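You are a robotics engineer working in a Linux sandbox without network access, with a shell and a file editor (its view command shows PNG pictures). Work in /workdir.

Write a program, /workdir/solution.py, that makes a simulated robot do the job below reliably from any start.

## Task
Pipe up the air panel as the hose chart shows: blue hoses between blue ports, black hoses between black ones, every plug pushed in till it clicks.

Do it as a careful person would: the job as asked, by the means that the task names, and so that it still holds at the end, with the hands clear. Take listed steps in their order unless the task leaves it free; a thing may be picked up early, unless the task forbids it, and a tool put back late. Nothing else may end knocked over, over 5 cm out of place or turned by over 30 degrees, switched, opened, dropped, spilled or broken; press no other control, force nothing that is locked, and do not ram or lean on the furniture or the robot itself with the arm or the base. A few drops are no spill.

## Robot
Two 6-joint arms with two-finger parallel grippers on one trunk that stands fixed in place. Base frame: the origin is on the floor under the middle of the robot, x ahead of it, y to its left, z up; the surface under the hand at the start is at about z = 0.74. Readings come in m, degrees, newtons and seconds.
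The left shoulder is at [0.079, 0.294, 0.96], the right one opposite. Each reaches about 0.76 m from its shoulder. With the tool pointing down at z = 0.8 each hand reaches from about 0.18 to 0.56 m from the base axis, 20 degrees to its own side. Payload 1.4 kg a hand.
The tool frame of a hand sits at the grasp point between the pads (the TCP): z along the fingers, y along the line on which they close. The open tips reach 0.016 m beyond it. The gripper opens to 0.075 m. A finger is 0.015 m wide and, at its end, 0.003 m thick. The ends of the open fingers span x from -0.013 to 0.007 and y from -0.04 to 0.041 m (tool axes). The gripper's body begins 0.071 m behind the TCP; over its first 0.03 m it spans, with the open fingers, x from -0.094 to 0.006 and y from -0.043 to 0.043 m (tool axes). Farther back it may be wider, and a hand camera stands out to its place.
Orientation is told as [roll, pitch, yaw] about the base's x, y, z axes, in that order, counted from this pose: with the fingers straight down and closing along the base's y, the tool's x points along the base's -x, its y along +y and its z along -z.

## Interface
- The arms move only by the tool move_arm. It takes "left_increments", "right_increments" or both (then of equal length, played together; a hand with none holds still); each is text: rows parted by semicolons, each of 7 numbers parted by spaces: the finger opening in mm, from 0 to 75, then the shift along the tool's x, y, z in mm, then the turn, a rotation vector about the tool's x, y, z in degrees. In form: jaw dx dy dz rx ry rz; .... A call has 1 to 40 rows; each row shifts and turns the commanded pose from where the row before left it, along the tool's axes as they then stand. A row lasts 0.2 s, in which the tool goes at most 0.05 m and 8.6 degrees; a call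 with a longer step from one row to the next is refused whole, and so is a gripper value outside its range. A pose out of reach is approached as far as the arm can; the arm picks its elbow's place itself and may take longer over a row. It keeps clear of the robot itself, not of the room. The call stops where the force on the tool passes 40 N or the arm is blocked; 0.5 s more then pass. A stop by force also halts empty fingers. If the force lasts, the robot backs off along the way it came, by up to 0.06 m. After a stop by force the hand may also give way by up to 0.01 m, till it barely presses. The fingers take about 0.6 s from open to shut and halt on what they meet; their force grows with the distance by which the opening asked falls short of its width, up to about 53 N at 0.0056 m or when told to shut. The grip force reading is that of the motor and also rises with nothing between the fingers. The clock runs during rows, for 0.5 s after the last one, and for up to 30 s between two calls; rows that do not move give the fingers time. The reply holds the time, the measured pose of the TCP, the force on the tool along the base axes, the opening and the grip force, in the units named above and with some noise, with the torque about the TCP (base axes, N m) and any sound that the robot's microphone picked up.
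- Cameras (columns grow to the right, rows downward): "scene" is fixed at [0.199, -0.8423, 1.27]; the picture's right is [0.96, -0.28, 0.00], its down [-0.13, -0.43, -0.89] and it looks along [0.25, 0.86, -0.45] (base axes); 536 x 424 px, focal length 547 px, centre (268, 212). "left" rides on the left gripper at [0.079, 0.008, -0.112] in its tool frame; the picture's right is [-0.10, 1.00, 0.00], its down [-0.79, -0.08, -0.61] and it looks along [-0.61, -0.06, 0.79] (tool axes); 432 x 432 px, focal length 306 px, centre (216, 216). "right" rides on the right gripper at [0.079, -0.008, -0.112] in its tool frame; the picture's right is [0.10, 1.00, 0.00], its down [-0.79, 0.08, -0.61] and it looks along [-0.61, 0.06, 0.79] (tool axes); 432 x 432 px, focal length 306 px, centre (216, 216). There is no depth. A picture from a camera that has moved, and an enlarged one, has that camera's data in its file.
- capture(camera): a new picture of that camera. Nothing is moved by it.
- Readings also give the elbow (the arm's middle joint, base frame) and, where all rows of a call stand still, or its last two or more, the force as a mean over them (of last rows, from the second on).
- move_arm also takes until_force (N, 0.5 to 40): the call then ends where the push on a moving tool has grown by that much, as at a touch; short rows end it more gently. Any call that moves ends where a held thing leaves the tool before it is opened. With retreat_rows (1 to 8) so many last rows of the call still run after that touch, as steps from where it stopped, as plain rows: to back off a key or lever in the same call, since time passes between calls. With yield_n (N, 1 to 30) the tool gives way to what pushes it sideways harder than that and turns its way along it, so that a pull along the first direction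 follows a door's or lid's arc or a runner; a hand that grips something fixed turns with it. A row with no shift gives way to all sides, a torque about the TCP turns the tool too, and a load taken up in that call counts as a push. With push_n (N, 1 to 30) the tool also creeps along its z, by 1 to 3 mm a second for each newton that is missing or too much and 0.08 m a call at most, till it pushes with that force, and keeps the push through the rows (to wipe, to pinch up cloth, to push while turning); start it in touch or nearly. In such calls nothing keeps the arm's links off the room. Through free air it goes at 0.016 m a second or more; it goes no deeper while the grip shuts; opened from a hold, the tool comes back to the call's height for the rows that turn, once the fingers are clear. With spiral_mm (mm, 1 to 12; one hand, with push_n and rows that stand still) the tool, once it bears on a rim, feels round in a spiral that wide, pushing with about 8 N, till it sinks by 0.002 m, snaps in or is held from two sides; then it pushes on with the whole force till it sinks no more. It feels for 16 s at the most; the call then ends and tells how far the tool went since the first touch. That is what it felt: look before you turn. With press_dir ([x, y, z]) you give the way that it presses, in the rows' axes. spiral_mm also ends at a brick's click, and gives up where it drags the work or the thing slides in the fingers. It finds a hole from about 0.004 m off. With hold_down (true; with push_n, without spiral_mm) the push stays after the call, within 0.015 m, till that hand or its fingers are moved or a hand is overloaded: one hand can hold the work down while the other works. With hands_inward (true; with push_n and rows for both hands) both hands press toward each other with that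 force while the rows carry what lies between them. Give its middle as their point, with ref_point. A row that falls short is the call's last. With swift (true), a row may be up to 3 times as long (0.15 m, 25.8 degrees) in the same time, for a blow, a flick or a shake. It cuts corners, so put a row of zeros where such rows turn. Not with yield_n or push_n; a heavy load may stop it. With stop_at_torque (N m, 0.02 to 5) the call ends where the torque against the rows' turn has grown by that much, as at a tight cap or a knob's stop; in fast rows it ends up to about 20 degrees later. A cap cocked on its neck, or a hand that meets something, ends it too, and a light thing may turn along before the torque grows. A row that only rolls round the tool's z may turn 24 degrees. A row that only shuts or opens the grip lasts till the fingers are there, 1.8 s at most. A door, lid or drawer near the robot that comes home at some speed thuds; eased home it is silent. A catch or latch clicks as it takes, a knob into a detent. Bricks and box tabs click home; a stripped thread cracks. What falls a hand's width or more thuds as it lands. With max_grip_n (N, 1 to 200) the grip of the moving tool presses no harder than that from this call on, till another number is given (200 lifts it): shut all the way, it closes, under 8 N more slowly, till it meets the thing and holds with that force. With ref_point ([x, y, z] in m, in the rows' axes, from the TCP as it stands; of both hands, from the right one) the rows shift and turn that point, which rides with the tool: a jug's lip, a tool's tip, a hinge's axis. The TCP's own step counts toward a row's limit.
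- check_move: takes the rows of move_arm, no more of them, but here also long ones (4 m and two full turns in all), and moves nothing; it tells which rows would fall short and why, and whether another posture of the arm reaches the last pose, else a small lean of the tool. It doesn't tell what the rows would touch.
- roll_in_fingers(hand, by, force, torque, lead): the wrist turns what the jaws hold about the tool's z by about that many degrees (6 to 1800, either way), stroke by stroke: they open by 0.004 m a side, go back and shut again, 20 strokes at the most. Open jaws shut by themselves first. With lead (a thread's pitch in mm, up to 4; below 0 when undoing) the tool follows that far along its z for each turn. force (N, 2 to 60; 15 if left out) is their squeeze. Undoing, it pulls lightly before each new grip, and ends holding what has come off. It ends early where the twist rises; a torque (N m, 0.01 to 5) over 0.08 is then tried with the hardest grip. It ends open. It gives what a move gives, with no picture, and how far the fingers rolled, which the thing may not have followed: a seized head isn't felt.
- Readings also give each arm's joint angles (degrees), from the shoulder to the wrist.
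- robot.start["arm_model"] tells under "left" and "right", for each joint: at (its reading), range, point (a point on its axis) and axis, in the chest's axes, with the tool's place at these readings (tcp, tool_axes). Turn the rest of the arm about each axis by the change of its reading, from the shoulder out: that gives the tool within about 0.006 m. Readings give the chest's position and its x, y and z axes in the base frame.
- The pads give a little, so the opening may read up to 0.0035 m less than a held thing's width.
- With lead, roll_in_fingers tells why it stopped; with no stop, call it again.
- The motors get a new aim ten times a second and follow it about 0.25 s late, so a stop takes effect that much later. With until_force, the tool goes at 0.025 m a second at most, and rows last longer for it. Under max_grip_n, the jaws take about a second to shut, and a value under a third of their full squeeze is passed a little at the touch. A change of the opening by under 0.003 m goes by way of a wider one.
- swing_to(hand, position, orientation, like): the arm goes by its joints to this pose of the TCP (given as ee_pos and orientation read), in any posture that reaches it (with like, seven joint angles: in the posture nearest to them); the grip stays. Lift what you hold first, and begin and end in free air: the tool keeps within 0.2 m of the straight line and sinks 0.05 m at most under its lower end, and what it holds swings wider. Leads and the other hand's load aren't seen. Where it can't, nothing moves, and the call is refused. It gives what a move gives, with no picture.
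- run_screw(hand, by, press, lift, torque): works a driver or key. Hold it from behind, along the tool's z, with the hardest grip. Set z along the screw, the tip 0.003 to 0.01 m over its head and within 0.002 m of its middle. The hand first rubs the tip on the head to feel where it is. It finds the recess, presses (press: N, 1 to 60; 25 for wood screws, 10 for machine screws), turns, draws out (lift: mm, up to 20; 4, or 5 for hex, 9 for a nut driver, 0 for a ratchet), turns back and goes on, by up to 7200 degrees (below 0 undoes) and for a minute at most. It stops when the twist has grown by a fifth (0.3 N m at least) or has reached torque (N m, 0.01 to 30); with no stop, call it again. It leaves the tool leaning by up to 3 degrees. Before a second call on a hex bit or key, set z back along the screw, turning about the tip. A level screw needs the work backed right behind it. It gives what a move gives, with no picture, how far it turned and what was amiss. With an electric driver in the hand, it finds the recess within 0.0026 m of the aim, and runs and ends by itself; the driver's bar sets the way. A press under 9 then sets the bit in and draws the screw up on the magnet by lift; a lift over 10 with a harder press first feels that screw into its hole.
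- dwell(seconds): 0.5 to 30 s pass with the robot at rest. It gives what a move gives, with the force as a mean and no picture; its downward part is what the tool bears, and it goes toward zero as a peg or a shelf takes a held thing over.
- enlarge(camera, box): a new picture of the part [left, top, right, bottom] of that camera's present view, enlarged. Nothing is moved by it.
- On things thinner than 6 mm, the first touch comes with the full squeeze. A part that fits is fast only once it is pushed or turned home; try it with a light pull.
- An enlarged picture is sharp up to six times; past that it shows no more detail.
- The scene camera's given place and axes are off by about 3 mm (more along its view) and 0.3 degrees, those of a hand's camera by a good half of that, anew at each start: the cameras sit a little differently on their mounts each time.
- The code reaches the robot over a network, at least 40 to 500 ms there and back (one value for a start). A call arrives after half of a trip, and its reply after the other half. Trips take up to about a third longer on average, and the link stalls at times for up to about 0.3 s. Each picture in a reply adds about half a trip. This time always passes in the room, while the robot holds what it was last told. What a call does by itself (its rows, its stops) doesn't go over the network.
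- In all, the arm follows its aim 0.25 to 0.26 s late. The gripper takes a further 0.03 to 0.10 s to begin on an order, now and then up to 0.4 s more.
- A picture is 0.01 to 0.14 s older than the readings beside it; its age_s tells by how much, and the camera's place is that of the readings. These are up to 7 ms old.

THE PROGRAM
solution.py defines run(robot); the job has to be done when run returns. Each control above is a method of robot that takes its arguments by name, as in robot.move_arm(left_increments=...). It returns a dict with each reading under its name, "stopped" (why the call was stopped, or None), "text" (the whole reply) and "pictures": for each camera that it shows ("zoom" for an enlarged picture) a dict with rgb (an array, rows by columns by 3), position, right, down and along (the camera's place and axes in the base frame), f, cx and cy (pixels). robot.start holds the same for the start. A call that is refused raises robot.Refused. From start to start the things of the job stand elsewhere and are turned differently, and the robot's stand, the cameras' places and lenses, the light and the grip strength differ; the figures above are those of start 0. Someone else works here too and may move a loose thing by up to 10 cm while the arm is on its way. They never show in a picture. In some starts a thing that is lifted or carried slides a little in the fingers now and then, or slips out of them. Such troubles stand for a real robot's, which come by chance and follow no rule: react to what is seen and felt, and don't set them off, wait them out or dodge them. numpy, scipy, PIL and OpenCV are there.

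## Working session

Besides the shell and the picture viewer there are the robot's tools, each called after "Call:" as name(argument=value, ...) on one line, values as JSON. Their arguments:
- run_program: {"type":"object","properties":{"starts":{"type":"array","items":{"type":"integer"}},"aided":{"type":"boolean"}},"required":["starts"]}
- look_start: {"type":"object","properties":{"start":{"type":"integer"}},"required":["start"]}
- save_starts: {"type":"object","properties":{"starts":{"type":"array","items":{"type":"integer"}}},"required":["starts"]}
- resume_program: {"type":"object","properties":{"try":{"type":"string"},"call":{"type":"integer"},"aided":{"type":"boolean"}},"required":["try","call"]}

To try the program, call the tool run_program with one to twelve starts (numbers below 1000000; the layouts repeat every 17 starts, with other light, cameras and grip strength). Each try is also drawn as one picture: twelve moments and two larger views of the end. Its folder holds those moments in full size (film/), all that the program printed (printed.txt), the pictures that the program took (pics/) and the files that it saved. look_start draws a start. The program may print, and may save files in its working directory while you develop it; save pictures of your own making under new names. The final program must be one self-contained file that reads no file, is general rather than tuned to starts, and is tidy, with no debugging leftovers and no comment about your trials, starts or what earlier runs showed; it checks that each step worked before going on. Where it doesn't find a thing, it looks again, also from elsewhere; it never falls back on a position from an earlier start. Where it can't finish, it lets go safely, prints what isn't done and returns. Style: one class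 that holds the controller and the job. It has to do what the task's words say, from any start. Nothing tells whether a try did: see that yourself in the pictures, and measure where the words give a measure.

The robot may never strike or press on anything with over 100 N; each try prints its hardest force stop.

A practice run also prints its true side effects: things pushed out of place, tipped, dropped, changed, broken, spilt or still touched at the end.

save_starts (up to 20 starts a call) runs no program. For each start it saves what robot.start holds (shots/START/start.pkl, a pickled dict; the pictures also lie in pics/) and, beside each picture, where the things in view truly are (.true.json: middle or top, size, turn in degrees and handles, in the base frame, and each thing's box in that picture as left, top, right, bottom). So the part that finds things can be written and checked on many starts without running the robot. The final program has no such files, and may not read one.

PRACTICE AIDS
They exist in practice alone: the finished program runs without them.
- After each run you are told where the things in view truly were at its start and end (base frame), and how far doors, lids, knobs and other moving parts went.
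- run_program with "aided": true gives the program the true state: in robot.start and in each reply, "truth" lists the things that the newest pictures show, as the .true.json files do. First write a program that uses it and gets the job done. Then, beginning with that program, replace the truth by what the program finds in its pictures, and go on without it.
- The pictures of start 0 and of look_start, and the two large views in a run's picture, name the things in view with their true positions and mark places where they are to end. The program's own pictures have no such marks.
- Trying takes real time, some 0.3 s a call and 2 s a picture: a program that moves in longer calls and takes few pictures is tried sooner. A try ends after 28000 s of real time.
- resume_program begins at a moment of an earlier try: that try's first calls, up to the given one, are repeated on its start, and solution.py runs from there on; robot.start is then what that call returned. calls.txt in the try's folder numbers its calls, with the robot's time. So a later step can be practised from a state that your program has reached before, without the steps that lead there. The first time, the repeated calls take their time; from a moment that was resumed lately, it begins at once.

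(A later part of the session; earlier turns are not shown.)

```bash
cd /workdir; ls runs | tail -8; cat tmp/sum.sh
```

```text
016_start0
017_start0
018_start0
018_start2
018_start5
019_start0
019_start2
019_start5
#!/bin/bash
# short summary of the latest batch (or of the given run number)
n=${1:-$(ls /workdir/runs | tail -1 | cut -c1-3)}
for d in /workdir/runs/${n}_*; do echo "== $(basename $d)"; grep -v "^#[0-9]* t[0-9]*  \|STEP\|^  \|snap$" $d/log.txt | cut -c1-170; grep "!!" $d/log.txt | grep -v "None snap$" | cut -c1-200;  grep "pushed.*False" $d/log.txt | cut -c1-120; done
```

```bash
cd /workdir; tmp/sum.sh 019 | grep -v "meeting\|grip\|at ports" | head -150
```

```text
== 019_start0
#28 t56 chart [(4, 6), (0, 8), (2, 10), (5, 7), (1, 9), (3, 11)] panel [0.4449 0.0294 0.7969 0.0019] [12, 7, 6, 11, 11, 12, 6, 11, 9, 11, 11]
#217 t398 LAG 18 ['step', 'pick', 'glide']
#299 t555 LAG 18 ['step', 'pick', 'glide']
#438 t828 END seated [0, 1, 2, 3, 4, 5, 6, 7, 8, 9, 10, 11]
== 019_start2
#28 t52 chart [(4, 6), (0, 8), (2, 10), (5, 7), (1, 9), (3, 11)] panel [ 0.4489 -0.0216  0.7962 -0.0046] [12, 9, 12, 10, 11, 12, 7, 7, 12, 11, 12]
#442 t750 END seated [0, 1, 2, 3, 4, 5, 6, 7, 8, 9, 10, 11]
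#266 t462  pushed left False calls 9 gap [ 8.3 -0.7  4.9] 
== 019_start5
#28 t62 chart [(4, 6), (0, 8), (2, 10), (5, 7), (1, 9), (3, 11)] panel [ 0.444  -0.025   0.797  -0.0068] [12, 9, 11, 9, 12, 12, 7, 7, 10, 12, 12]
STOPPER black: the plug isn't where it was
STOPPER black: the plug isn't where it was
STOPPER black: the plug isn't where it was
STOPPER black: the plug isn't where it was
Traceback (most recent call last):
job.Setback: the plug isn't where it was
#364 t739 END seated [0, 1, 2, 3, 8, 9, 10, 11]
```

```bash
cd /workdir; cat dev/p0_head.py dev/p0_init.py dev/p1_kin.py dev/p2_move.py
```

```text
"""Pipe up the air panel as its hose chart shows.

The arms first calibrate themselves on the panel's ports and read the chart.  For each hose one
hand takes a plug from the table and lifts it till the other plug hangs free; the other hand takes
that one in the air.  Then each hand guides its plug into its port by camera and pushes it home.
"""
import itertools

import cv2
import numpy as np
from scipy.ndimage import gaussian_filter1d
from scipy.optimize import least_squares
from scipy.spatial.transform import Rotation

MM = 0.001
UP = np.array([0.0, 0.0, 1.0])
HANDS = ("left", "right")
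SIDE = {"left": 1, "right": -1}
OTHER = {"left": "right", "right": "left"}
COLOURS = ("blue", "black")

# The ports from the middle of the valve row: valves 1 to 3, then the cylinders, blue before black.
PORTS = MM * np.array([[0, 85, 0], [0, 51, 0], [0, 17, 0], [0, -17, 0], [0, -51, 0], [0, -85, 0],
                       [80, 105, 0], [125, 105, 0], [80, 0, 0], [125, 0, 0], [80, -105, 0], [125, -105, 0]])
PORT_NAMES = [f"{part} {colour}" for part in ("VALVE 1", "VALVE 2", "VALVE 3", "STOPPER", "FEED", "EJECT")
              for colour in COLOURS]
PORT_HEIGHT = 0.0555
RING_RADIUS, COLLAR_RADIUS, COLLAR_DEPTH, NECK_RADIUS = 0.00385, 0.0092, 0.0043, 0.0079

# The same ports as dots on the chart: to the left of its middle, and up from its lower edge.
CHART_DOTS = MM * np.array([[110, 55], [66, 55], [22, 55], [-22, 55], [-66, 55], [-110, 55],
                            [135, 179], [135, 214], [0, 179], [0, 214], [-135, 179], [-135, 214]])
CHART_HALF_WIDTH, CHART_HEIGHT, CHART_LEAN = 0.215, 0.305, np.radians(30)
CHART_JOG = 0.036       # a black line leaves its cylinder's dot sideways by this much

# A plug, measured back from the end of its brass tip.
TIP_RADIUS, TIP_LENGTH, BODY_RADIUS, BODY_END, PLUG_LENGTH = 0.003, 0.011, 0.0065, 0.037, 0.044
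GRIP_AT = 0.026
HOSE_LENGTH, HOSE_BEND = 0.354, 0.032
HOSE_SPAN = 0.31        # the farthest that a hose's two plugs are taken apart
ARCH_FOOT, ARCH_TOP = 0.06, 0.21        # a fitted hose bends from this far over its ports and stays under that

# The joints: how stiff their motors hold (N m a radian), and how far an aim leads before friction lets go.
STIFFNESS = np.array([300, 420, 250, 28, 15, 15])
STICK = np.radians([0.03, 0.2, 0.08, 0.45, 0.5, 0.45])

# The hand, in its tool frame.
PAD = np.array([0.0, 0.0, 0.012])
CAMERA = np.array([0.079, 0.0, -0.112])
CLEAR_VIEW = np.array([-0.36, 0.0, 0.933])      # where the camera looks past the fingers
PICK_LEAN = 38          # a plug taken with this lean stands upright when the hand leans 52 the other way
TAKE_LEAN = -60         # flat enough for a hanging hose to pass the gripper's body
HOVER = 0.04            # the hand looks at a lying plug from this far over its grasp
HANG_HEIGHT = 0.16      # a hanging plug is taken this far over the table

# Balls that cover the hand: place, radius and the jaw with which they move; the fingertips come first.
HAND_BALLS = np.array([[x * MM, side * y * MM, z * MM, radius * MM, side * moves] for x, y, z, radius, moves in (
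    (1, 2, 11, 5, 1), (-4, 4, -2, 11, 1), (-12, 8, -22, 17, 1), (-10, 12, -50, 20, 1), (-42, 12, -52, 18, 1),
    (-16, 30, -88, 24, 0), (-70, 30, -88, 24, 0), (-43, 4, -125, 32, 0), (40, 4, -125, 12, 0), (85, 8, -120, 15, 0))
    for side in (-1, 1)])
TIP_BALLS = 6
# Balls along the arm, as blends of the joints' places.
ARM_BALLS = np.array([(1 - share) * np.eye(6)[k] + share * np.eye(6)[k + 1] for k, share in (
    (1, 0.6), (2, 0), (2, 0.25), (2, 0.5), (2, 0.75), (3, 0), (4, 0), (4, 1))])
BALL_RADII = np.r_[HAND_BALLS[:, 3], MM * np.array([42, 48, 52, 48, 44, 42, 38, 36])]
PANEL_BOX = ([-0.048, -0.146, -1], [0.162, 0.146, -0.016])
TRUNK_BOXES = (([-1, -0.45, 0], [0.16, 0.45, 0.85]), ([-1, -0.12, 0], [0.06, 0.12, 2]))


class Setback(Exception):
    """A step didn't work; the job looks at how things stand and goes on from there."""


def unit(v):
    v = np.asarray(v, float)
    return v / (np.linalg.norm(v, axis=-1, keepdims=True) + 1e-12)


def turn(vector):
    return Rotation.from_rotvec(np.reshape(vector, (-1, 3))).as_matrix().reshape(np.shape(vector) + (3,))


def turn_of(matrix):
    return Rotation.from_matrix(matrix).as_rotvec()


def apply(matrices, vectors):
    return np.einsum("...ij,...j->...i", matrices, vectors)


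def angle(a, b):
    return np.degrees(np.arccos(np.clip(np.sum(unit(a) * unit(b), -1), -1, 1)))


def heading(v):
    return np.degrees(np.arctan2(v[..., 1], v[..., 0]))


def level(degrees):
    radians = np.radians(degrees)
    return np.stack([np.cos(radians), np.sin(radians), np.zeros_like(radians)], -1)


def grid(*ranges):
    return [values.ravel() for values in np.meshgrid(*ranges, indexing="ij")]


def tool_axes(yaw, lean, bank=0.0):
    """Fingers down and yawed, banked about the level x, and leaning toward the camera's side (degrees)."""
    angles = np.stack(np.broadcast_arrays(yaw, bank, lean), -1).astype(float)
    return Rotation.from_euler("ZXY", angles + [0, 0, 180], degrees=True).as_matrix()


def chart_axes(yaw):
    """To the chart's left, up along its face, and out of it."""
    return turn(yaw * UP) @ turn([0, CHART_LEAN, 0]) @ [[0, 0, -1], [1, 0, 0], [0, 1, 0]]


def project(view, points):
    seen = (np.asarray(points) - view["position"]) @ view["axes"]
    return view["centre"] + view["f"] * seen[..., :2] / np.maximum(seen[..., 2:], 1e-3)


def rays(view, pixels):
    flat = (np.asarray(pixels) - view["centre"]) / view["f"]
    return unit(flat @ view["axes"][:, :2].T + view["axes"][:, 2])


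def on_plane(view, pixels, point, normal=UP):
    ray = rays(view, pixels)
    return view["position"] + ray * (((point - view["position"]) @ normal) / (ray @ normal))[..., None]


def inside(view, pixels, border=0):
    return np.all((pixels >= border) & (pixels <= np.array(view["rgb"].shape[1::-1]) - border), -1)


def shifted(view, twist):
    return dict(view, position=view["position"] + twist[:3], axes=turn(twist[3:]) @ view["axes"])


def sample(image, pixels):
    flat = (pixels.reshape(-1, 2) - 0.5).astype(np.float32)
    padded = np.pad(flat, ((0, -len(flat) % 1024), (0, 0))).reshape(-1, 1024, 2)
    values = cv2.remap(image, padded, None, cv2.INTER_LINEAR).reshape(-1, *image.shape[2:])
    return values[:len(flat)].reshape(pixels.shape[:-1] + image.shape[2:])


def tint(rgb, colour):
    """How surely each pixel is blue, black or brass, from 0 to 1."""
    red, green, blue = np.moveaxis(rgb, -1, 0)
    if colour == "blue":
        value = ((blue - (red + green) / 2) / (rgb.mean(-1) + 30) - 0.15) / 0.35
    elif colour == "black":
        value = (0.58 - rgb.max(-1) / max(np.percentile(rgb.max(-1), 85), 90)) / 0.22
        value = np.minimum(value, 1 - tint(rgb, "blue"))
    else:
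        yellow = np.minimum(red, green)
        value = ((yellow - blue) / (yellow + 20) - 0.17) / 0.17
    return np.clip(value, 0, 1).astype(np.float32)


def blobs(mask, smallest):
    _, _, stats, middles = cv2.connectedComponentsWithStats(mask.astype(np.uint8))
    keep = stats[1:, cv2.CC_STAT_AREA] >= smallest
    return middles[1:][keep] + 0.5, stats[1:, cv2.CC_STAT_AREA][keep]


class AirPanelJob:
    # Where the calibrated errors lie in self.errors, after the four of the panel's pose.  An arm has
    # six for its joints, and a shift and a turn each for its camera and for its foot.
    SLOTS = {"scene": slice(4, 10), "left": slice(10, 28), "right": slice(28, 46)}

    def __init__(self, robot):
        self.robot = robot
        self.state = dict(robot.start)
        chest = np.array(self.state["chest position"])
        self.arms = {hand: self.read_arm(self.state["arm_model"][hand], chest) for hand in HANDS}
        self.first_reading = {hand: self.reading(hand) for hand in HANDS}
        self.command = dict(self.first_reading)
        self.aim = {hand: self.joints(hand) for hand in HANDS}
        self.lead = {hand: np.zeros(6) for hand in HANDS}       # how far each aim leads its joint, within STICK
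        self.jaws = {hand: 75.0 for hand in HANDS}
        self.errors, self.sightings = np.zeros(46), []
        self.panel_guess = np.array([0.42, 0.0, 0.74 + PORT_HEIGHT, 0.0])
        self.chart = None                               # the middle of its lower edge and its axes
        self.held = {hand: None for hand in HANDS}      # a held plug's tip and axis in the tool frame
        self.pairs, self.seated, self.clicks = [], set(), 0
        self.lying, self.misses = [], []                # tips seen on the table, and those that eluded the fingers

    # ---------------------------------------------------------------- kinematics

    @staticmethod
    def read_arm(model, chest):
        moving = [k for k, (low, high) in enumerate(model["range"]) if high > low]
        left, _, right = np.linalg.svd(np.array(model["tool_axes"]).T)
        return {"moving": moving, "at": np.radians(model["at"])[moving], "range": np.radians(model["range"])[moving],
                "points": np.array(model["point"])[moving] + chest, "axes": unit(np.array(model["axis"])[moving]),
                "tcp": np.array(model["tcp"]) + chest, "tool": left @ right}

    def chain(self, hand, joints):
        """The tool's place and axes, and each joint's, as the motors reckon them."""
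        arm = self.arms[hand]
        change = np.asarray(joints) - arm["at"]
        steps = turn(change[..., None] * arm["axes"])
        rotation, shift, points, axes = np.eye(3) + 0 * steps[..., 0, :, :], 0.0, [], []
        for k, (point, axis) in enumerate(zip(arm["points"], arm["axes"])):
            points.append(rotation @ point + shift)
            axes.append(rotation @ axis)
            rotation = rotation @ steps[..., k, :, :]
            shift = points[-1] - rotation @ point
        return rotation @ arm["tcp"] + shift, rotation @ arm["tool"], np.stack(points, -2), np.stack(axes, -2)

    def true_chain(self, hand, joints):
        """The same with the calibrated errors of the joints and of the arm's foot."""
        error, foot = self.errors[self.SLOTS[hand]], self.arms[hand]["points"][0]
        place, tool, points, axes = self.chain(hand, joints + error[:6])
        tip = turn(error[15:18])
        shift = foot + error[12:15] - tip @ foot
        return place @ tip.T + shift, tip @ tool, points @ tip.T + shift, axes @ tip.T

    def solve(self, hand, place, tool):
        """The joint readings for true poses, and how many degrees they keep from the arm's limits."""
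        arm, error = self.arms[hand], self.errors[self.SLOTS[hand]]
        points, axes, tip = arm["points"], arm["axes"], turn(error[15:18])
        place, rotation = (place - points[0] - error[12:15]) @ tip + points[0], tip.T @ tool @ arm["tool"].T

        def swing(axis, a, b):
            return np.arctan2(np.cross(a, b) @ axis, np.sum(a * b, -1) - (a @ axis) * (b @ axis))

        wrist0 = points[4] + axes[4] * ((points[5] - points[4]) @ axes[4])
        wrist = place + rotation @ (wrist0 - arm["tcp"])
        yaw = swing(axes[0], np.cross(axes[1], UP), wrist - points[0])
        back = turn(-yaw[..., None] * axes[0])
        wrist, rotation = apply(back, wrist - points[0]) + points[0], back @ rotation
        pitch = swing(axes[1], axes[5], rotation @ axes[5])
        bend = turn(pitch[..., None] * axes[1])
        span = wrist - bend @ (wrist0 - points[3]) - points[1]
        upper, fore = points[2] - points[1], points[3] - points[2]
        a, b, c = np.linalg.norm(upper), np.linalg.norm(fore), np.linalg.norm(span, axis=-1)
        cosine = (c * c - a * a - b * b) / (2 * a * b)
        fold = np.arccos(np.clip(cosine, -1, 1))
        shoulder = swing(axes[1], upper, span) - np.arctan2(b * np.sin(fold), a + b * np.cos(fold))
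        elbow = fold - swing(axes[1], upper, fore)
        rest = np.swapaxes(bend, -1, -2) @ rotation
        change = np.stack([yaw, shoulder, elbow, pitch - shoulder - elbow, swing(axes[4], axes[5], rest @ axes[5]),
                           swing(axes[5], axes[4] @ rest, axes[4])], -1)
        middle = arm["range"].mean(1)
        joints = (arm["at"] + change - error[:6] - middle + np.pi) % (2 * np.pi) - np.pi + middle
        margin = np.degrees(np.minimum(joints - arm["range"][:, 0], arm["range"][:, 1] - joints).min(-1))
        return joints, np.where(cosine > 1, -90.0, np.minimum(margin, np.degrees(fold) - 8))

    def joints(self, hand):
        return np.radians(self.state[hand + "_joint angles"])[self.arms[hand]["moving"]]

    def reading(self, hand):
        angles = Rotation.from_euler("xyz", self.state[hand + "_orientation"], degrees=True)
        return np.array(self.state[hand + "_ee_pos"]), angles.as_matrix() @ tool_axes(0, 0)

    def corrected(self, hand, joints, place, axes):
        """Where something truly is that rides on the tool and is read at this place."""
        read, true = self.chain(hand, joints), self.true_chain(hand, joints)
        change = true[1] @ read[1].T
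        return true[0] + change @ (place - read[0]), change @ axes

    def pose(self, hand):
        return self.corrected(hand, self.joints(hand), *self.reading(hand))


    # ---------------------------------------------------------------- keeping clear

    def balls(self, hand, joints):
        """The centres of the balls that cover a hand and its arm."""
        place, tool, points, _ = self.true_chain(hand, joints)
        local = HAND_BALLS[:, :3] + np.outer(HAND_BALLS[:, 4], [0, MM * max(self.jaws[hand], 13) / 2, 0])
        return np.concatenate([place[..., None, :] + local @ np.swapaxes(tool, -1, -2), ARM_BALLS @ points], -2)

    def room(self, points):
        """How far these points are from the table, the panel, the seated plugs, the chart and the trunk."""
        def from_box(local, low, high):
            beyond = np.maximum(low - local, local - high)
            return np.linalg.norm(np.maximum(beyond, 0), axis=-1) + np.minimum(beyond.max(-1), 0)

        on_panel = (points - self.panel[:3]) @ turn(self.panel[3] * UP)
        foot, axes = self.chart or self.likely_chart()
        gaps = [points[..., 2] - self.table, from_box(on_panel, *PANEL_BOX),
                from_box((points - foot) @ axes, [-CHART_HALF_WIDTH, 0, -0.3], [CHART_HALF_WIDTH, CHART_HEIGHT, 0]),
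                *(from_box(points, *box) for box in TRUNK_BOXES)]
        beside = np.linalg.norm(on_panel[..., None, :2] - PORTS[:, :2], axis=-1) - COLLAR_RADIUS
        above = on_panel[..., 2:] - [0.05 * (port in self.seated) for port in range(len(PORTS))]
        gaps.append(np.hypot(np.maximum(beside, 0), np.maximum(above, 0)).min(-1))
        return np.min(gaps, 0)

    def clearance(self, hand, joints, other_joints=None, tips=True):
        """The least gap between an arm and anything else, the other arm included."""
        mine = self.balls(hand, joints)
        theirs = self.balls(OTHER[hand], self.aim[OTHER[hand]] if other_joints is None else other_joints)
        apart = np.linalg.norm(mine[..., None, :] - theirs[..., None, :, :], axis=-1) - BALL_RADII
        return (np.minimum(self.room(mine), apart.min(-1)) - BALL_RADII)[..., 0 if tips else TIP_BALLS:].min(-1)

    def hose_gap(self, hand, joints):
        """How far an arm keeps from wherever the fitted hoses may stand."""
        balls, feet = self.balls(hand, joints), self.ports() + ARCH_FOOT * UP
        gap = np.ones(balls.shape[:-1])
        for pair in filter(self.seated.issuperset, self.pairs):
            by_way_of = np.linalg.norm(balls[..., None, :] - feet[list(pair)], axis=-1).sum(-1)
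            gap = np.minimum(gap, (by_way_of - HOSE_SPAN) / 2)
        return (gap - BALL_RADII).min(-1)

    def rate(self, hand, places, tools, gap=0.03, hoses=False, **how):
        """The joints for these poses, and a rating: 1 with room to spare, under 0 where it can't be done."""
        joints, margin = self.solve(hand, places, tools)
        rating = np.minimum(np.minimum((margin - 3) / 12, self.clearance(hand, joints, **how) / gap), 1)
        return joints, np.minimum(rating, 0.5 + self.hose_gap(hand, joints) / 0.06) if hoses else rating

    # ---------------------------------------------------------------- moving

    def call(self, control, **arguments):
        reply = getattr(self.robot, control)(**arguments)
        self.state.update(reply)
        self.clicks += "snap" in str(reply.get("heard"))
        return reply

    def rows(self, hand, joints):
        lines = []
        for aim, place, tool in zip(joints, *self.chain(hand, joints)[:2]):
            last_place, last_tool = self.command[hand]
            row = [self.jaws[hand], *((place - last_place) @ last_tool / MM), *np.degrees(turn_of(last_tool.T @ tool))]
            lines.append(" ".join(f"{value:.4f}" for value in row))
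            self.lead[hand] = np.clip(self.lead[hand] + aim - self.aim[hand], -STICK, STICK)
            self.aim[hand], self.command[hand] = aim, (place, tool)
        return "; ".join(lines)

    def play(self, paths, step=0.04, rest=1):
        """Follow joint paths of equal length, gently at both ends."""
        effort = 1e-6
        for hand, path in paths.items():
            places, tools = self.chain(hand, path)[:2]
            turns = np.linalg.norm(turn_of(tools[1:] @ np.swapaxes(tools[:-1], 1, 2)), axis=1)
            effort = np.max(np.broadcast_arrays(effort, np.linalg.norm(np.diff(places, axis=0), axis=1) / step,
                                                np.degrees(turns) / 7.5, abs(np.diff(path, axis=0)).max(1) / 0.15), 0)
        done = np.r_[0, np.cumsum(effort)]
        count = int(1.3 * done[-1]) + 1
        share = np.r_[np.arange(1, count + 1) / count, np.ones(rest)]
        share = share - 0.25 * np.sin(2 * np.pi * share) / (2 * np.pi)
        paths = {hand: np.column_stack([np.interp(share * done[-1], done, joint) for joint in path.T])
                 for hand, path in paths.items()}
        for first in range(0, len(share), 40):
            rows = {hand + "_increments": self.rows(hand, path[first:first + 40]) for hand, path in paths.items()}
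            reply = self.call("move_arm", **rows)
            if reply["stopped"]:
                for hand in paths:
                    self.aim[hand], self.command[hand] = self.joints(hand), self.reading(hand)
                raise Setback("the move was " + reply["stopped"])

    def travel(self, goals, step=0.04):
        """Take one or both arms to these joint angles, on a curve that keeps clear of everything."""
        share, random = np.linspace(0, 1, 25)[:, None], np.random.RandomState(0)

        def shortfall(gaps, enough, slope):
            wanted = np.minimum(gaps[:, :1] + slope * share.T, gaps[:, -1:] + slope * (1 - share.T))
            return np.maximum(np.minimum(wanted, enough) - gaps, 0).max(1)

        best = {hand: np.zeros(6) for hand in goals}
        for spread in (0, 0.4, 0.3, 0.2, 0.12, 0.08):
            sizes = spread * np.linspace(0, 1, 40 if spread else 1)[:, None, None]
            bows = {hand: best[hand] + sizes * random.normal(size=(len(sizes), 1, 6)) * [1, 1, 1, 1, 0.6, 0]
                    for hand in goals}
            paths = {hand: self.aim[hand] + share * (goals[hand] - self.aim[hand]) + 4 * share * (1 - share) * bows[hand]
                     for hand in goals}
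            gaps = np.min([self.clearance(hand, paths[hand], paths.get(OTHER[hand])) for hand in goals], 0)
            lack = shortfall(gaps, 0.06, 0.2)
            for hand, path in paths.items():
                low, high = self.arms[hand]["range"].T
                lack += np.maximum(np.maximum(low + 0.03 - path, path - high + 0.03), 0).max((1, 2))
                lack += 0.7 * shortfall(self.hose_gap(hand, path), 0.04, 0.2)
            ends = [self.true_chain(hand, paths.get(hand, self.aim[hand]))[0] for hand in HANDS if self.held[hand]]
            ends += [self.ports()[port] + ARCH_FOOT * UP for port in self.half_fitted()]
            if len(ends) == 2 and any(self.held[hand] for hand in goals):
                lack += shortfall(HOSE_SPAN - np.linalg.norm(ends[0] - ends[1], axis=-1), 0, 0)
            k = np.argmin(lack + 0.02 * sum(np.linalg.norm(bow[:, 0], axis=1) for bow in bows.values()))
            best = {hand: bows[hand][k, 0] for hand in goals}
            if lack[k] < 0.003:
                break
        if gaps[k].min() < min(gaps[k, 0], gaps[k, -1], 0.01) - 0.005:
            raise Setback("there is no clear way for the arm")
        self.play({hand: path[k] for hand, path in paths.items()}, step)
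        for hand in goals:
            self.settle(hand)

    def settle(self, hand):
        """In free air the arm comes to rest where it is told to, so its reading corrects the reckoned command."""
        (place, tool), (read_place, read_tool) = self.command[hand], self.reading(hand)
        rotation = np.clip(0.4 * turn_of(read_tool @ tool.T), -0.01, 0.01)
        self.command[hand] = place + np.clip(0.4 * (read_place - place), -0.004, 0.004), turn(rotation) @ tool

    def half_fitted(self):
        """The ports that hold one end of a hose whose other end isn't seated."""
        return [port for pair in self.pairs for port in pair if self.seated.intersection(pair) == {port}]

    def aimed(self, hand):
        return self.true_chain(hand, self.aim[hand])[:2]

    def line(self, hand, shift, rotation=np.zeros(3), strain=np.zeros(6)):
        """The joints' aims that shift and turn the hand in a straight line, with friction allowed for."""
        place, tool = self.aimed(hand)
        share = np.linspace(0, 1, 12)[:, None]
        path, margin = self.solve(hand, place + share * shift, turn(share * rotation) @ tool)
        if margin[-1] < min(margin[0], 0) - 1 or abs(np.diff(path, axis=0)).max() > 0.5:
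            raise Setback("a pose is out of reach")
        change = path[-1] - path[0] + strain
        slack = (STICK * np.sign(change) - self.lead[hand]) * np.minimum(abs(change) / (0.4 * STICK), 1) ** 2
        return path + self.aim[hand] - path[0] + share * strain + np.minimum(6 * share, 1) * slack

    def glide(self, hand, shift, step=0.02, **how):
        self.play({hand: self.line(hand, shift, **how)}, step)

    def reach(self, hand, place, tool, within=0.001, step=0.02):
        """Go straight to a true pose, making up for the lag that the motors tell."""
        for gain in (1, 0.9, 0.8):
            now, axes = self.pose(hand)
            shift, rotation = place - now, turn_of(tool @ axes.T)
            if np.linalg.norm(shift) < within and np.linalg.norm(rotation) < 0.03:
                break
            self.glide(hand, gain * shift, step, rotation=gain * rotation)

    def set_jaws(self, hand, opening, rest=1):
        self.jaws[hand] = opening
        self.play({hand: np.array([self.aim[hand]] * 2)}, rest=rest)

    def look_at(self, hand, point, distance, yaw, lean):
        """A picture of this point from about this yaw and lean of the hand, or None."""
        off_yaw, off_lean, factor = grid(np.arange(-90, 91, 15), np.arange(-30, 31, 10), [1, 0.8, 1.25])
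        tools = tool_axes(yaw + off_yaw, lean + off_lean)
        places = point - apply(tools, distance * factor[:, None] * CLEAR_VIEW + CAMERA)
        joints, rating = self.rate(hand, places, tools, 0.05, hoses=True)
        best = np.argmax(rating - abs(off_yaw) / 300 - abs(off_lean) / 100 - abs(factor - 1) - 5 * (rating < 0.2))
        if rating[best] < 0.2:
            return None
        self.travel({hand: joints[best]})
        return self.capture(hand)

    def rest_joints(self, hand):
        return self.solve(hand, np.array([0.3, 0.36 * SIDE[hand], 1.04]), tool_axes(0, -15))[0]

    def park(self, *hands):
        self.travel({hand: self.rest_joints(hand) for hand in hands})
```

```bash
cd /workdir; cat dev/p3_vis.py dev/p4_chart.py
```

```text
    # ---------------------------------------------------------------- pictures

    def calibrated(self, camera, picture, joints=None):
        """A picture with the place and axes that its camera truly had."""
        view = {"rgb": picture["rgb"].astype(np.float32), "f": picture["f"], "position": np.array(picture["position"]),
                "centre": np.array([picture["cx"], picture["cy"]]), "camera": camera, "picture": picture,
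                "axes": np.column_stack([picture[name] for name in ("right", "down", "along")]), "joints": joints}
        error = self.errors[self.SLOTS[camera]]
        if camera == "scene":
            return shifted(view, error)
        view["joints"] = self.joints(camera) if joints is None else joints
        view["position"], view["axes"] = self.corrected(camera, view["joints"], view["position"], view["axes"])
        tool = self.true_chain(camera, view["joints"])[1]
        return shifted(view, np.r_[tool @ error[6:9], tool @ error[9:12]])

    def capture(self, camera):
        return self.calibrated(camera, self.call("capture", camera=camera)["pictures"][camera])

    def lens(self, camera):
        """The present view of a camera, without taking a picture."""
        start = self.robot.start["pictures"][camera]
        if camera == "scene":
            return self.calibrated(camera, start)
        (place, tool), (place0, tool0) = self.reading(camera), self.first_reading[camera]
        change = tool @ tool0.T
        moved = {name: change @ start[name] for name in ("right", "down", "along")}
        return self.calibrated(camera, dict(start, position=place + change @ (start["position"] - place0), **moved))

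    def close_up(self, camera, point, radius):
        view = self.lens(camera)
        size = np.array(view["rgb"].shape[1::-1])
        half = view["f"] * radius / np.linalg.norm(point - view["position"])
        half = np.clip(half / size[1], 1 / 12, 0.49) * size
        middle = np.clip(project(view, point), half, size - half)
        box = [int(round(v)) for v in (*(middle - half), *(middle + half))]
        return self.calibrated(camera, self.call("enlarge", camera=camera, box=box)["pictures"]["zoom"])

    # ---------------------------------------------------------------- the panel and the calibration

    def ports(self, panel=None):
        panel = self.panel if panel is None else panel
        return PORTS @ turn(panel[3] * UP).T + panel[:3]

    @property
    def panel(self):
        return self.panel_guess + self.errors[:4]

    @property
    def table(self):
        return self.panel[2] - PORT_HEIGHT

    def search_panel(self, view, reach, step):
        """The panel's pose that puts the most blue on its blue ports, and how well it does (0 to 1)."""
        blur = 0.003 * view["f"] / np.linalg.norm(self.panel[:3] - view["position"])
        blue = cv2.GaussianBlur(tint(view["rgb"], "blue"), (0, 0), blur)
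        x, y, yaw = grid(np.arange(-reach, reach, step), np.arange(-reach, reach, step), np.arange(-9, 10, 1.5))
        yaw = yaw + np.degrees(self.panel[3])
        origin, score = self.panel[:3] + np.column_stack([x, y, 0 * x]), 0
        for k, (along, across, _) in enumerate(PORTS):
            collars = origin + along * level(yaw) + across * level(yaw + 90) - COLLAR_DEPTH * UP
            found = sample(blue, project(view, collars))
            score = score + (-0.5 * found if k % 2 else np.sqrt(found))
        best = np.argmax(score)
        return np.r_[origin[best], np.radians(yaw[best])], score[best] / 6

    @staticmethod
    def port_middle(view, point, blue, reach):
        """The pixel at which a port's top is centred near this point, or None."""
        cell = 0.25 * MM
        n, m = int((0.007 + reach) / cell), int((0.0066 if blue else 0.0058) / cell)
        x, y = np.meshgrid(*[np.arange(-n, n + 1) * cell] * 2, indexing="ij")
        pixels = project(view, point + np.stack([x, y, 0 * x], -1))
        if not inside(view, pixels[n, n], 6):
            return None
        patch = sample(view["rgb"], pixels)
        patch = patch[..., 2] - patch[..., 0] if blue else patch.mean(2)
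        radius = np.hypot(x, y)[n - m:n + m + 1, n - m:n + m + 1]
        model = radius > RING_RADIUS if blue else np.abs(radius - RING_RADIUS) < 0.0004
        cells = np.linalg.inv(np.column_stack([pixels[n + 1, n], pixels[n, n + 1]]) - pixels[n, n][:, None])
        offsets = np.stack(np.meshgrid(*[np.arange(-15, 16)] * 2, indexing="ij"), -1)
        blur = np.exp(-0.5 * np.sum(offsets @ np.linalg.inv(0.64 * cells @ cells.T + 0.6 * np.eye(2)) * offsets, -1))
        model = cv2.filter2D(model.astype(np.float32), -1, blur / blur.sum(), borderType=cv2.BORDER_REPLICATE)
        match = cv2.matchTemplate(np.ascontiguousarray(patch), model, cv2.TM_CCOEFF_NORMED,
                                  mask=(radius <= m * cell).astype(np.float32))
        match = np.nan_to_num(match, nan=0, posinf=0, neginf=0)
        i, j = np.unravel_index(match.argmax(), match.shape)
        if min(i, j) == 0 or max(i, j) == len(match) - 1 or not (0.7 if blue else 0.55) < match[i, j] <= 1:
            return None
        peak = [0.5 * (a - c) / (a - 2 * b + c - 1e-9) for a, b, c in (match[i - 1:i + 2, j], match[i, j - 1:j + 2])]
        return project(view, point + cell * np.array([i + peak[0] + m - n, j + peak[1] + m - n, 0]))

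    def sight_ports(self, view):
        """Keep the ports that this picture shows for the calibration; tell whether they were enough."""
        points, fitted = self.ports(self.search_panel(view, 0.05, 0.003)[0]), view
        for reach, wanted in ((0.009, range(0, 12, 2)), (0.004, range(12)), (0.0015, range(12))):
            seen = {k: self.port_middle(fitted, points[k], k % 2 == 0, reach) for k in wanted}
            index = np.array([k for k in seen if seen[k] is not None])
            if len(index) < 3:
                return False
            pixels = np.array([seen[k] for k in index])

            def misfit(twist):
                gaps = project(shifted(view, twist), points[index]) - pixels
                return np.r_[gaps.ravel() / 0.4, twist[:3] / 0.02, twist[3:] / 0.06]

            fitted = shifted(view, least_squares(misfit, np.zeros(6), loss="soft_l1", x_scale=0.01).x)
        good = np.linalg.norm(project(fitted, points[index]) - pixels, axis=1) < 1.0
        if good.sum() < 5:
            return False
        self.sightings.append((view["camera"], view["picture"], view["joints"], index[good], pixels[good]))
        self.fit_errors()
        return True

    def fit_errors(self):
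        """Gauss-Newton over the panel's pose and the errors of the arms and the cameras."""
        arm = np.repeat([0.04, 0.04, 0.0015, 0.003, 0.003, 0.005], 3)
        spread = np.r_[0.05, 0.05, 0.002, 0.05, [0.003] * 3, [0.005] * 3, arm, arm]
        play = np.repeat([0.0005, 0.002], 3)
        for _ in range(4):
            normal, pull = np.diag(spread ** -2), -self.errors / spread ** 2
            for camera, picture, joints, index, pixels in self.sightings:
                view, points = self.calibrated(camera, picture, joints), self.ports()[index]
                expected = project(view, points)
                by_point = np.stack([(project(view, points + 1e-5 * e) - expected) / 1e-5 for e in np.eye(3)], -1)
                by_twist = np.cross(by_point, (points - view["position"])[:, None])
                by_twist = np.concatenate([-by_point, by_twist], -1).reshape(-1, 6)
                slope = np.zeros((len(by_twist), len(spread)))
                slope[:, :3] = by_point.reshape(-1, 3)
                slope[:, 3] = apply(by_point, np.cross(UP, points - self.panel[:3])).ravel()
                slope[:, self.SLOTS[camera]] = by_twist @ self.camera_twists(view)
                weight = np.linalg.inv(0.3 ** 2 * np.eye(len(slope)) + (by_twist * play ** 2) @ by_twist.T)
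                normal += slope.T @ weight @ slope
                pull += slope.T @ weight @ (pixels - expected).ravel()
            self.errors += np.linalg.solve(normal, pull)

    def camera_twists(self, view):
        """How each calibrated error shifts and turns this view's camera."""
        if view["camera"] == "scene":
            return np.eye(6)
        _, tool, points, axes = self.true_chain(view["camera"], view["joints"])
        levers, none, eye = view["position"] - points, np.zeros((3, 3)), np.eye(3)
        return np.block([[np.cross(axes, levers).T, tool, none, eye, np.cross(eye, levers[0]).T],
                         [axes.T, none, tool, none, eye]])

    # ---------------------------------------------------------------- outlines of plugs and ports

    @staticmethod
    def outline(view, origin, axis, sides, arcs):
        """Points and tangents on the edges of a turned part, given by depth behind its origin and radius.

        An arc's angles count from the side that faces the camera; where it has a facing (+1: along the
        axis), the half is taken that stands against the background.
        """
        toward = unit(view["position"] - origin)
        across = unit(np.cross(axis, toward))
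        near = np.cross(across, axis)
        points, tangents = [], []
        for depths, radius in sides:
            for sign in (-1, 1):
                points.append(origin - np.outer(depths, axis) + sign * radius * across)
                tangents.append(np.tile(axis, (len(depths), 1)))
        for depth, radius, angles, facing in arcs:
            middle, angles = origin - depth * axis, np.radians(angles)[:, None]
            half = -near if facing * (view["position"] - middle) @ axis > 0 else near
            points.append(middle + radius * (np.cos(angles) * half + np.sin(angles) * across))
            tangents.append(np.cos(angles) * across - np.sin(angles) * half)
        return np.vstack(points), np.vstack(tangents)

    def fit_outline(self, view, origin, axis, shape, frame, spread, reach, ridges=0):
        """Move a part till its outline lies on the picture's edges; its last points may be bright lines.

        spread says how far it may shift and turn along the axes of frame.  Gives the origin, the axis
        and the share of the outline that found an edge.
        """
        def placed(x):
            return origin + frame @ (spread[:3] * x[:3]), turn(frame @ (spread[3:] * x[3:])) @ axis

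        def pixels(x):
            return project(view, self.outline(view, *placed(x), *shape)[0])

        x, scale = np.zeros(6), view["f"] / np.linalg.norm(origin - view["position"])
        for width in np.maximum(scale * reach * np.array([1, 0.7, 0.5, 0.3, 0.2, 0.2]), 2.5):
            points, tangents = self.outline(view, *placed(x), *shape)
            at = project(view, points)
            normals = unit(project(view, points + 1e-4 * tangents) - at) @ [[0, 1], [-1, 0]]
            offsets, trust = self.find_edges(view, at, normals, width, ridges)
            slope = np.stack([np.sum((pixels(x + 1e-3 * e) - at) * normals, 1) / 1e-3 for e in np.eye(6)], 1)
            step = np.zeros(6)
            for tolerance in np.maximum(width * np.array([0.8, 0.4, 0.2, 0.15]), 0.8):
                weight = trust / (1 + ((offsets - slope @ step) / tolerance) ** 2) ** 2
                normal = slope.T * weight @ slope + np.eye(6)
                step = np.linalg.solve(normal, slope.T @ (weight * offsets) - x)
            x += step
        return (*placed(x), np.mean((trust > 0.25) & (np.abs(offsets - slope @ step) < 1.5)))

    @staticmethod
    def find_edges(view, at, normals, width, ridges):
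        steps = np.arange(-width - 4, width + 4.1, 0.5)
        lines = at[:, None] + normals[:, None] * steps[:, None]
        along = normals[:, None] @ [[0, 1], [-1, 0]]
        profile = np.mean([sample(view["rgb"], lines + k * along) for k in (-1.5, -0.5, 0.5, 1.5)], 0)
        strength = np.linalg.norm(gaussian_filter1d(profile, 2, axis=1, order=1), axis=2)
        if ridges:
            strength[-ridges:] = np.maximum(-6 * gaussian_filter1d(profile[-ridges:, :, 0], 3, axis=1, order=2), 0)
        peaks = (strength >= np.roll(strength, 1, 1)) & (strength > np.roll(strength, -1, 1)) & (abs(steps) <= width)
        merit = peaks * np.sqrt(strength) * np.exp(-0.7 * (steps / width) ** 2)
        rows, best = np.arange(len(at)), np.clip(merit.argmax(1), 1, len(steps) - 2)
        a, b, c = (strength[rows, best + k] for k in (-1, 0, 1))
        offsets = steps[best] + 0.5 * np.clip(0.5 * (a - c) / (a - 2 * b + c - 1e-9), -1, 1)
        return offsets, np.clip((b - 0.8) / 4, 0, 1) * peaks[rows, best] * inside(view, at, width + 4)

    def fit_plug(self, view, tip, axis, frame, spread, held=False):
        shoulder = np.r_[-70:-34:7, 35:71:7]
        sides = [(np.linspace(0.0025, 0.0095, 8), TIP_RADIUS),
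                 (np.linspace(0.012, 0.0165, 7) if held else np.linspace(0.0125, 0.034, 14), BODY_RADIUS)]
        arcs = [(0, 0.0018, np.r_[-30:31:15], 1), (TIP_LENGTH, BODY_RADIUS, shoulder, 1),
                (BODY_END, 0.0058, np.r_[-72:-53:9, 54:73:9], -1)]
        if (view["position"] - tip) @ axis < -TIP_LENGTH:
            arcs.append((TIP_LENGTH, BODY_RADIUS, np.r_[-20:21:8], 1))
        return self.fit_outline(view, tip, axis, (sides, arcs), frame, np.asarray(spread), 0.002)

    def fit_port(self, view, point):
        """The middle of a port's top from a close-up, or None."""
        ring = np.r_[0:360:15]
        shape = ([(np.linspace(0.001, 0.0034, 5), COLLAR_RADIUS), (np.linspace(0.0068, 0.0095, 4), NECK_RADIUS)],
                 [(0, COLLAR_RADIUS - 0.0004, np.r_[-60:61:12], 1), (0, RING_RADIUS, ring, 0)])
        starts = [point + view["axes"] @ [u * MM, v * MM, 0] for u in (0, -3, 3) for v in (0, -2, 2)]
        fits = []
        for start in starts:
            fits.append(self.fit_outline(view, start, UP, shape, np.eye(3), np.repeat([0.003, 0], 3), 0.002, len(ring)))
            if fits[-1][2] > 0.7:
                break
        found, _, share = max(fits, key=lambda fit: fit[2])
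        return found if share > 0.4 and np.linalg.norm(found - point) < 0.012 else None

    @staticmethod
    def plug_likeness(view, tints, tips, axes):
        """How well the colours at each of these poses suit a plug, from 0 to 1."""
        across = unit(np.cross(axes, view["position"] - tips))

        def mean(image, depths, offsets):
            depth, offset = (MM * values[:, None, None] for values in grid(depths, offsets))
            return sample(image, project(view, tips - depth * axes + offset * across)).mean(0)

        brass, body = tints
        inner = np.minimum(1.2 * mean(brass, (2, 5, 8), (-1.8, 0, 1.8)), 1)
        inner = inner * mean(body, (13, 18, 23, 28, 34), (-5, -2.5, 2.5, 5))
        outer = mean(brass, (-2.5, 14), (0,)) + mean(brass, (2, 5, 8), (-4.5, 4.5)) + mean(body, (3, 7), (-5.5, 5.5))
        return inner * (1 - 0.25 * np.minimum(outer, 2) - 0.4 * mean(body, (13, 18, 23, 28, 34), (-8.5, 8.5)))

    def find_plugs(self, view, colour, guesses, least=0.45):
        """The plugs in a picture as (tip, axis), best first; guesses(pixel) gives poses for a brass tip there."""
        tints, found = (tint(view["rgb"], "brass"), tint(view["rgb"], colour)), []
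        size = max(3, int(0.002 * view["f"] / 0.2) | 1)
        brass = cv2.morphologyEx((tints[0] > 0.5).astype(np.uint8), cv2.MORPH_CLOSE, np.ones((size, size)))
        middles, areas = blobs(brass, 8 * (view["f"] / 300) ** 2)
        for pixel in middles[np.argsort(-areas)[:25]]:
            points, axes = guesses(pixel)
            if len(points):
                tips = points + axes * TIP_LENGTH / 2
                likeness = self.plug_likeness(view, tints, tips, axes)
                best = np.argmax(likeness)
                found.append((likeness[best], tips[best], axes[best]))
        plugs = []
        for likeness, tip, axis in sorted(found, key=lambda plug: -plug[0]):
            if likeness > least and all(np.linalg.norm(tip - other) > 0.008 for other, _ in plugs):
                plugs.append((tip, axis))
        return plugs


    def lying_plugs(self, view, colour):
        def guesses(pixel):
            x, y, way = grid([-1.2, 0, 1.2], [-1.2, 0, 1.2], np.arange(0, 360, 4))
            middle = on_plane(view, pixel, (self.table + BODY_RADIUS) * UP)
            return middle + MM * np.column_stack([x, y, 0 * x]), level(way)

        return self.find_plugs(view, colour, guesses)

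    def plug_near(self, view, colour, tip, axis, reach, tilt, held=False):
        """The tip and axis of an upright or held plug within this reach and tilt of a guess, or None."""
        middle = tip - axis * TIP_LENGTH / 2 - view["position"]

        def guesses(pixel):
            ray = rays(view, pixel)
            if np.linalg.norm(np.cross(ray, middle)) > reach:
                return (), ()
            far, spin, aside = grid(np.linspace(-reach, reach, 9), np.radians(np.arange(-tilt, tilt + 1, 2)), [-1, 0, 1])
            points = view["position"] + np.outer(ray @ middle + far, ray) + np.outer(aside * MM, np.cross(ray, axis))
            return points, turn(np.outer(spin, ray)) @ axis

        for rough_tip, rough_axis in self.find_plugs(view, colour, guesses, 0.2 if held else 0.35):
            ray = unit(rough_tip - view["position"])
            across = unit(np.cross(rough_axis, ray))
            frame = np.column_stack([across, np.cross(ray, across), ray])
            spread = [0.002, 0.002, reach / 2, np.radians(tilt) / 4, 0, 0.05]
            if held:
                rough_tip = view["position"] + ray * (ray @ (tip - view["position"]))
            found_tip, found_axis, share = self.fit_plug(view, rough_tip, rough_axis, frame, spread, held)
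            if share > 0.4:
                return found_tip, found_axis
        return None

    # ---------------------------------------------------------------- getting ready

    def find_panel(self):
        for camera in ("scene", *HANDS, "scene"):
            view = self.capture(camera) if camera == "scene" else self.look_at(camera, self.panel[:3], 0.4, 0, 0)
            pose, score = self.search_panel(view, 0.22, 0.004) if view else (None, 0)
            if score > 0.6:
                self.panel_guess = pose
                return
            self.park(*HANDS)
        raise Setback("the panel isn't to be seen")

    def calibrate(self):
        """Show the ports to each hand's camera from several sides."""
        middle = self.ports().mean(0)
        self.sight_ports(self.close_up("scene", middle, 0.13))
        self.park(*HANDS)
        for hand in HANDS:
            sighted = 0
            for yaw, lean in ((100, 30), (45, 10), (-30, 25), (-75, -20), (-25, -25), (10, -10), (-50, 0), (70, 20)):
                view = self.look_at(hand, middle, 0.25, yaw * SIDE[hand], lean)
                sighted += bool(view and self.sight_ports(view))
                if sighted == 5:
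                    break
            self.park(hand)
            if sighted < 3:
                raise Setback(f"the {hand} camera doesn't make out the ports")

    def find_chart(self, view):
        """Note where the chart stands; gives it flattened, a millimetre a pixel, or None."""
        pixel = view["f"] / np.linalg.norm(self.panel[:3] + [0.3, 0, 0.05] - view["position"])
        disc = cv2.getStructuringElement(cv2.MORPH_ELLIPSE, (int(0.011 * pixel) | 1,) * 2)
        dots = [cv2.morphologyEx(tint(view["rgb"], colour), cv2.MORPH_OPEN, disc) for colour in COLOURS]
        dots = [cv2.GaussianBlur(image, (0, 0), 0.004 * pixel) - cv2.GaussianBlur(image, (0, 0), 0.02 * pixel)
                for image in dots]
        x, y = grid(np.arange(0.12, 0.4, 0.004), np.arange(-0.14, 0.14, 0.004))
        feet, best = np.column_stack([self.panel[0] + x, self.panel[1] + y, self.table + 0 * x]), (-1,)
        for axes in (chart_axes(yaw) for yaw in np.radians(np.arange(-14, 15, 2))):
            pixels = project(view, feet[:, None] + CHART_DOTS @ axes[:, :2].T)
            score = np.mean([sample(dots[k], pixels[:, k::2]).mean(1) for k in (0, 1)], 0)
            k = np.argmax(score)
            best = max(best, (score[k], feet[k], axes, pixels[k]), key=lambda entry: entry[0])
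        score, foot, axes, pixels = best
        around = np.column_stack(grid(*[np.linspace(-0.014, 0.014, 15) * pixel] * 2))
        for _ in range(3):
            weights = np.array([np.maximum(sample(dots[k % 2], pixels[k] + around), 0) ** 2 + 1e-9 for k in range(12)])
            pixels = pixels + weights @ around / weights.sum(1, keepdims=True)
        mapping, agree = cv2.findHomography(CHART_DOTS, pixels, cv2.RANSAC, 0.003 * pixel)
        if score < 0.25 or mapping is None or agree.sum() < 9:
            return None
        self.chart = foot, axes
        flat = MM * np.stack(np.meshgrid(np.arange(-200, 200) + 0.5, np.arange(260) + 0.5), -1)
        return sample(view["rgb"], cv2.perspectiveTransform(flat, mapping))

    @staticmethod
    def trace_line(ink, cylinder, valve):
        """How surely a line runs from a cylinder's dot down, across and down again to a valve's dot."""
        def inked(points):
            return sample(ink, points / MM + [200, 0]).mean(0)

        start, end = CHART_DOTS[cylinder] - [CHART_JOG * (cylinder % 2), 0], CHART_DOTS[valve]
        heights = np.arange(end[1] + 0.02, CHART_DOTS[6, 1] - 0.018, MM)
        first, second = (np.column_stack([np.full(len(heights), dot[0]), heights]) for dot in (start, end))
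        legs = [inked(np.linspace(a, b, 30)) for a, b in ((start - [0, 0.012] + 0 * first, first), (first, second),
                                                          (second, end + [0, 0.012] + 0 * first))]
        onward, down = np.array([np.sign(end[0] - start[0]), 0]), np.array([0, -1])
        beyond = [inked(corner + np.outer(np.linspace(0.006, 0.02, 8), way)[:, None])
                  for corner, way in ((first, down), (first, -onward), (second, onward), (second, -down))]
        return np.max(np.sqrt(np.prod(legs, 0)) - 0.3 * np.sum(beyond, 0))

    def pairs_on(self, flat):
        """The pairs of ports whose lines can be followed without doubt on the flattened chart."""
        dark = 1 - flat / (cv2.morphologyEx(flat, cv2.MORPH_CLOSE, np.ones((11, 11))) + 1)
        line = np.clip(cv2.GaussianBlur(dark[..., 0], (0, 0), 1) / 0.15 - 0.6, 0, 1)
        dark = cv2.GaussianBlur(dark, (0, 0), 2.5)
        black = np.clip(6 * dark[..., 2] / (dark[..., 0] + 0.01) - 3.9, 0, 1)
        pairs = []
        for k, ink in enumerate((line * (1 - black), line * black)):
            lines = np.array([[self.trace_line(ink, 6 + 2 * cylinder + k, 2 * valve + k) for valve in range(3)]
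                              for cylinder in range(3)])
            orders = sorted((lines[range(3), order].mean(), order) for order in itertools.permutations(range(3)))
            if orders[-1][0] > max(0.5, orders[-2][0] + 0.1):
                pairs += [(2 * valve + k, 6 + 2 * cylinder + k) for cylinder, valve in enumerate(orders[-1][1])]
        return pairs

    def read_chart(self):
        for yaw, lean, hand in itertools.product((-15, -40), (-45, -30), HANDS):
            foot, axes = self.chart or self.likely_chart()
            view = self.look_at(hand, foot + 0.17 * axes[:, 1], 0.42, yaw * SIDE[hand], lean)
            flat = self.find_chart(view) if view else None
            pairs = [] if flat is None else self.pairs_on(flat)
            self.park(hand)
            if len(pairs) == 6:
                return pairs
        raise Setback("the chart can't be read")

    def likely_chart(self):
        return np.r_[self.panel[:2] + [0.22, 0], self.table], chart_axes(0.0)
```

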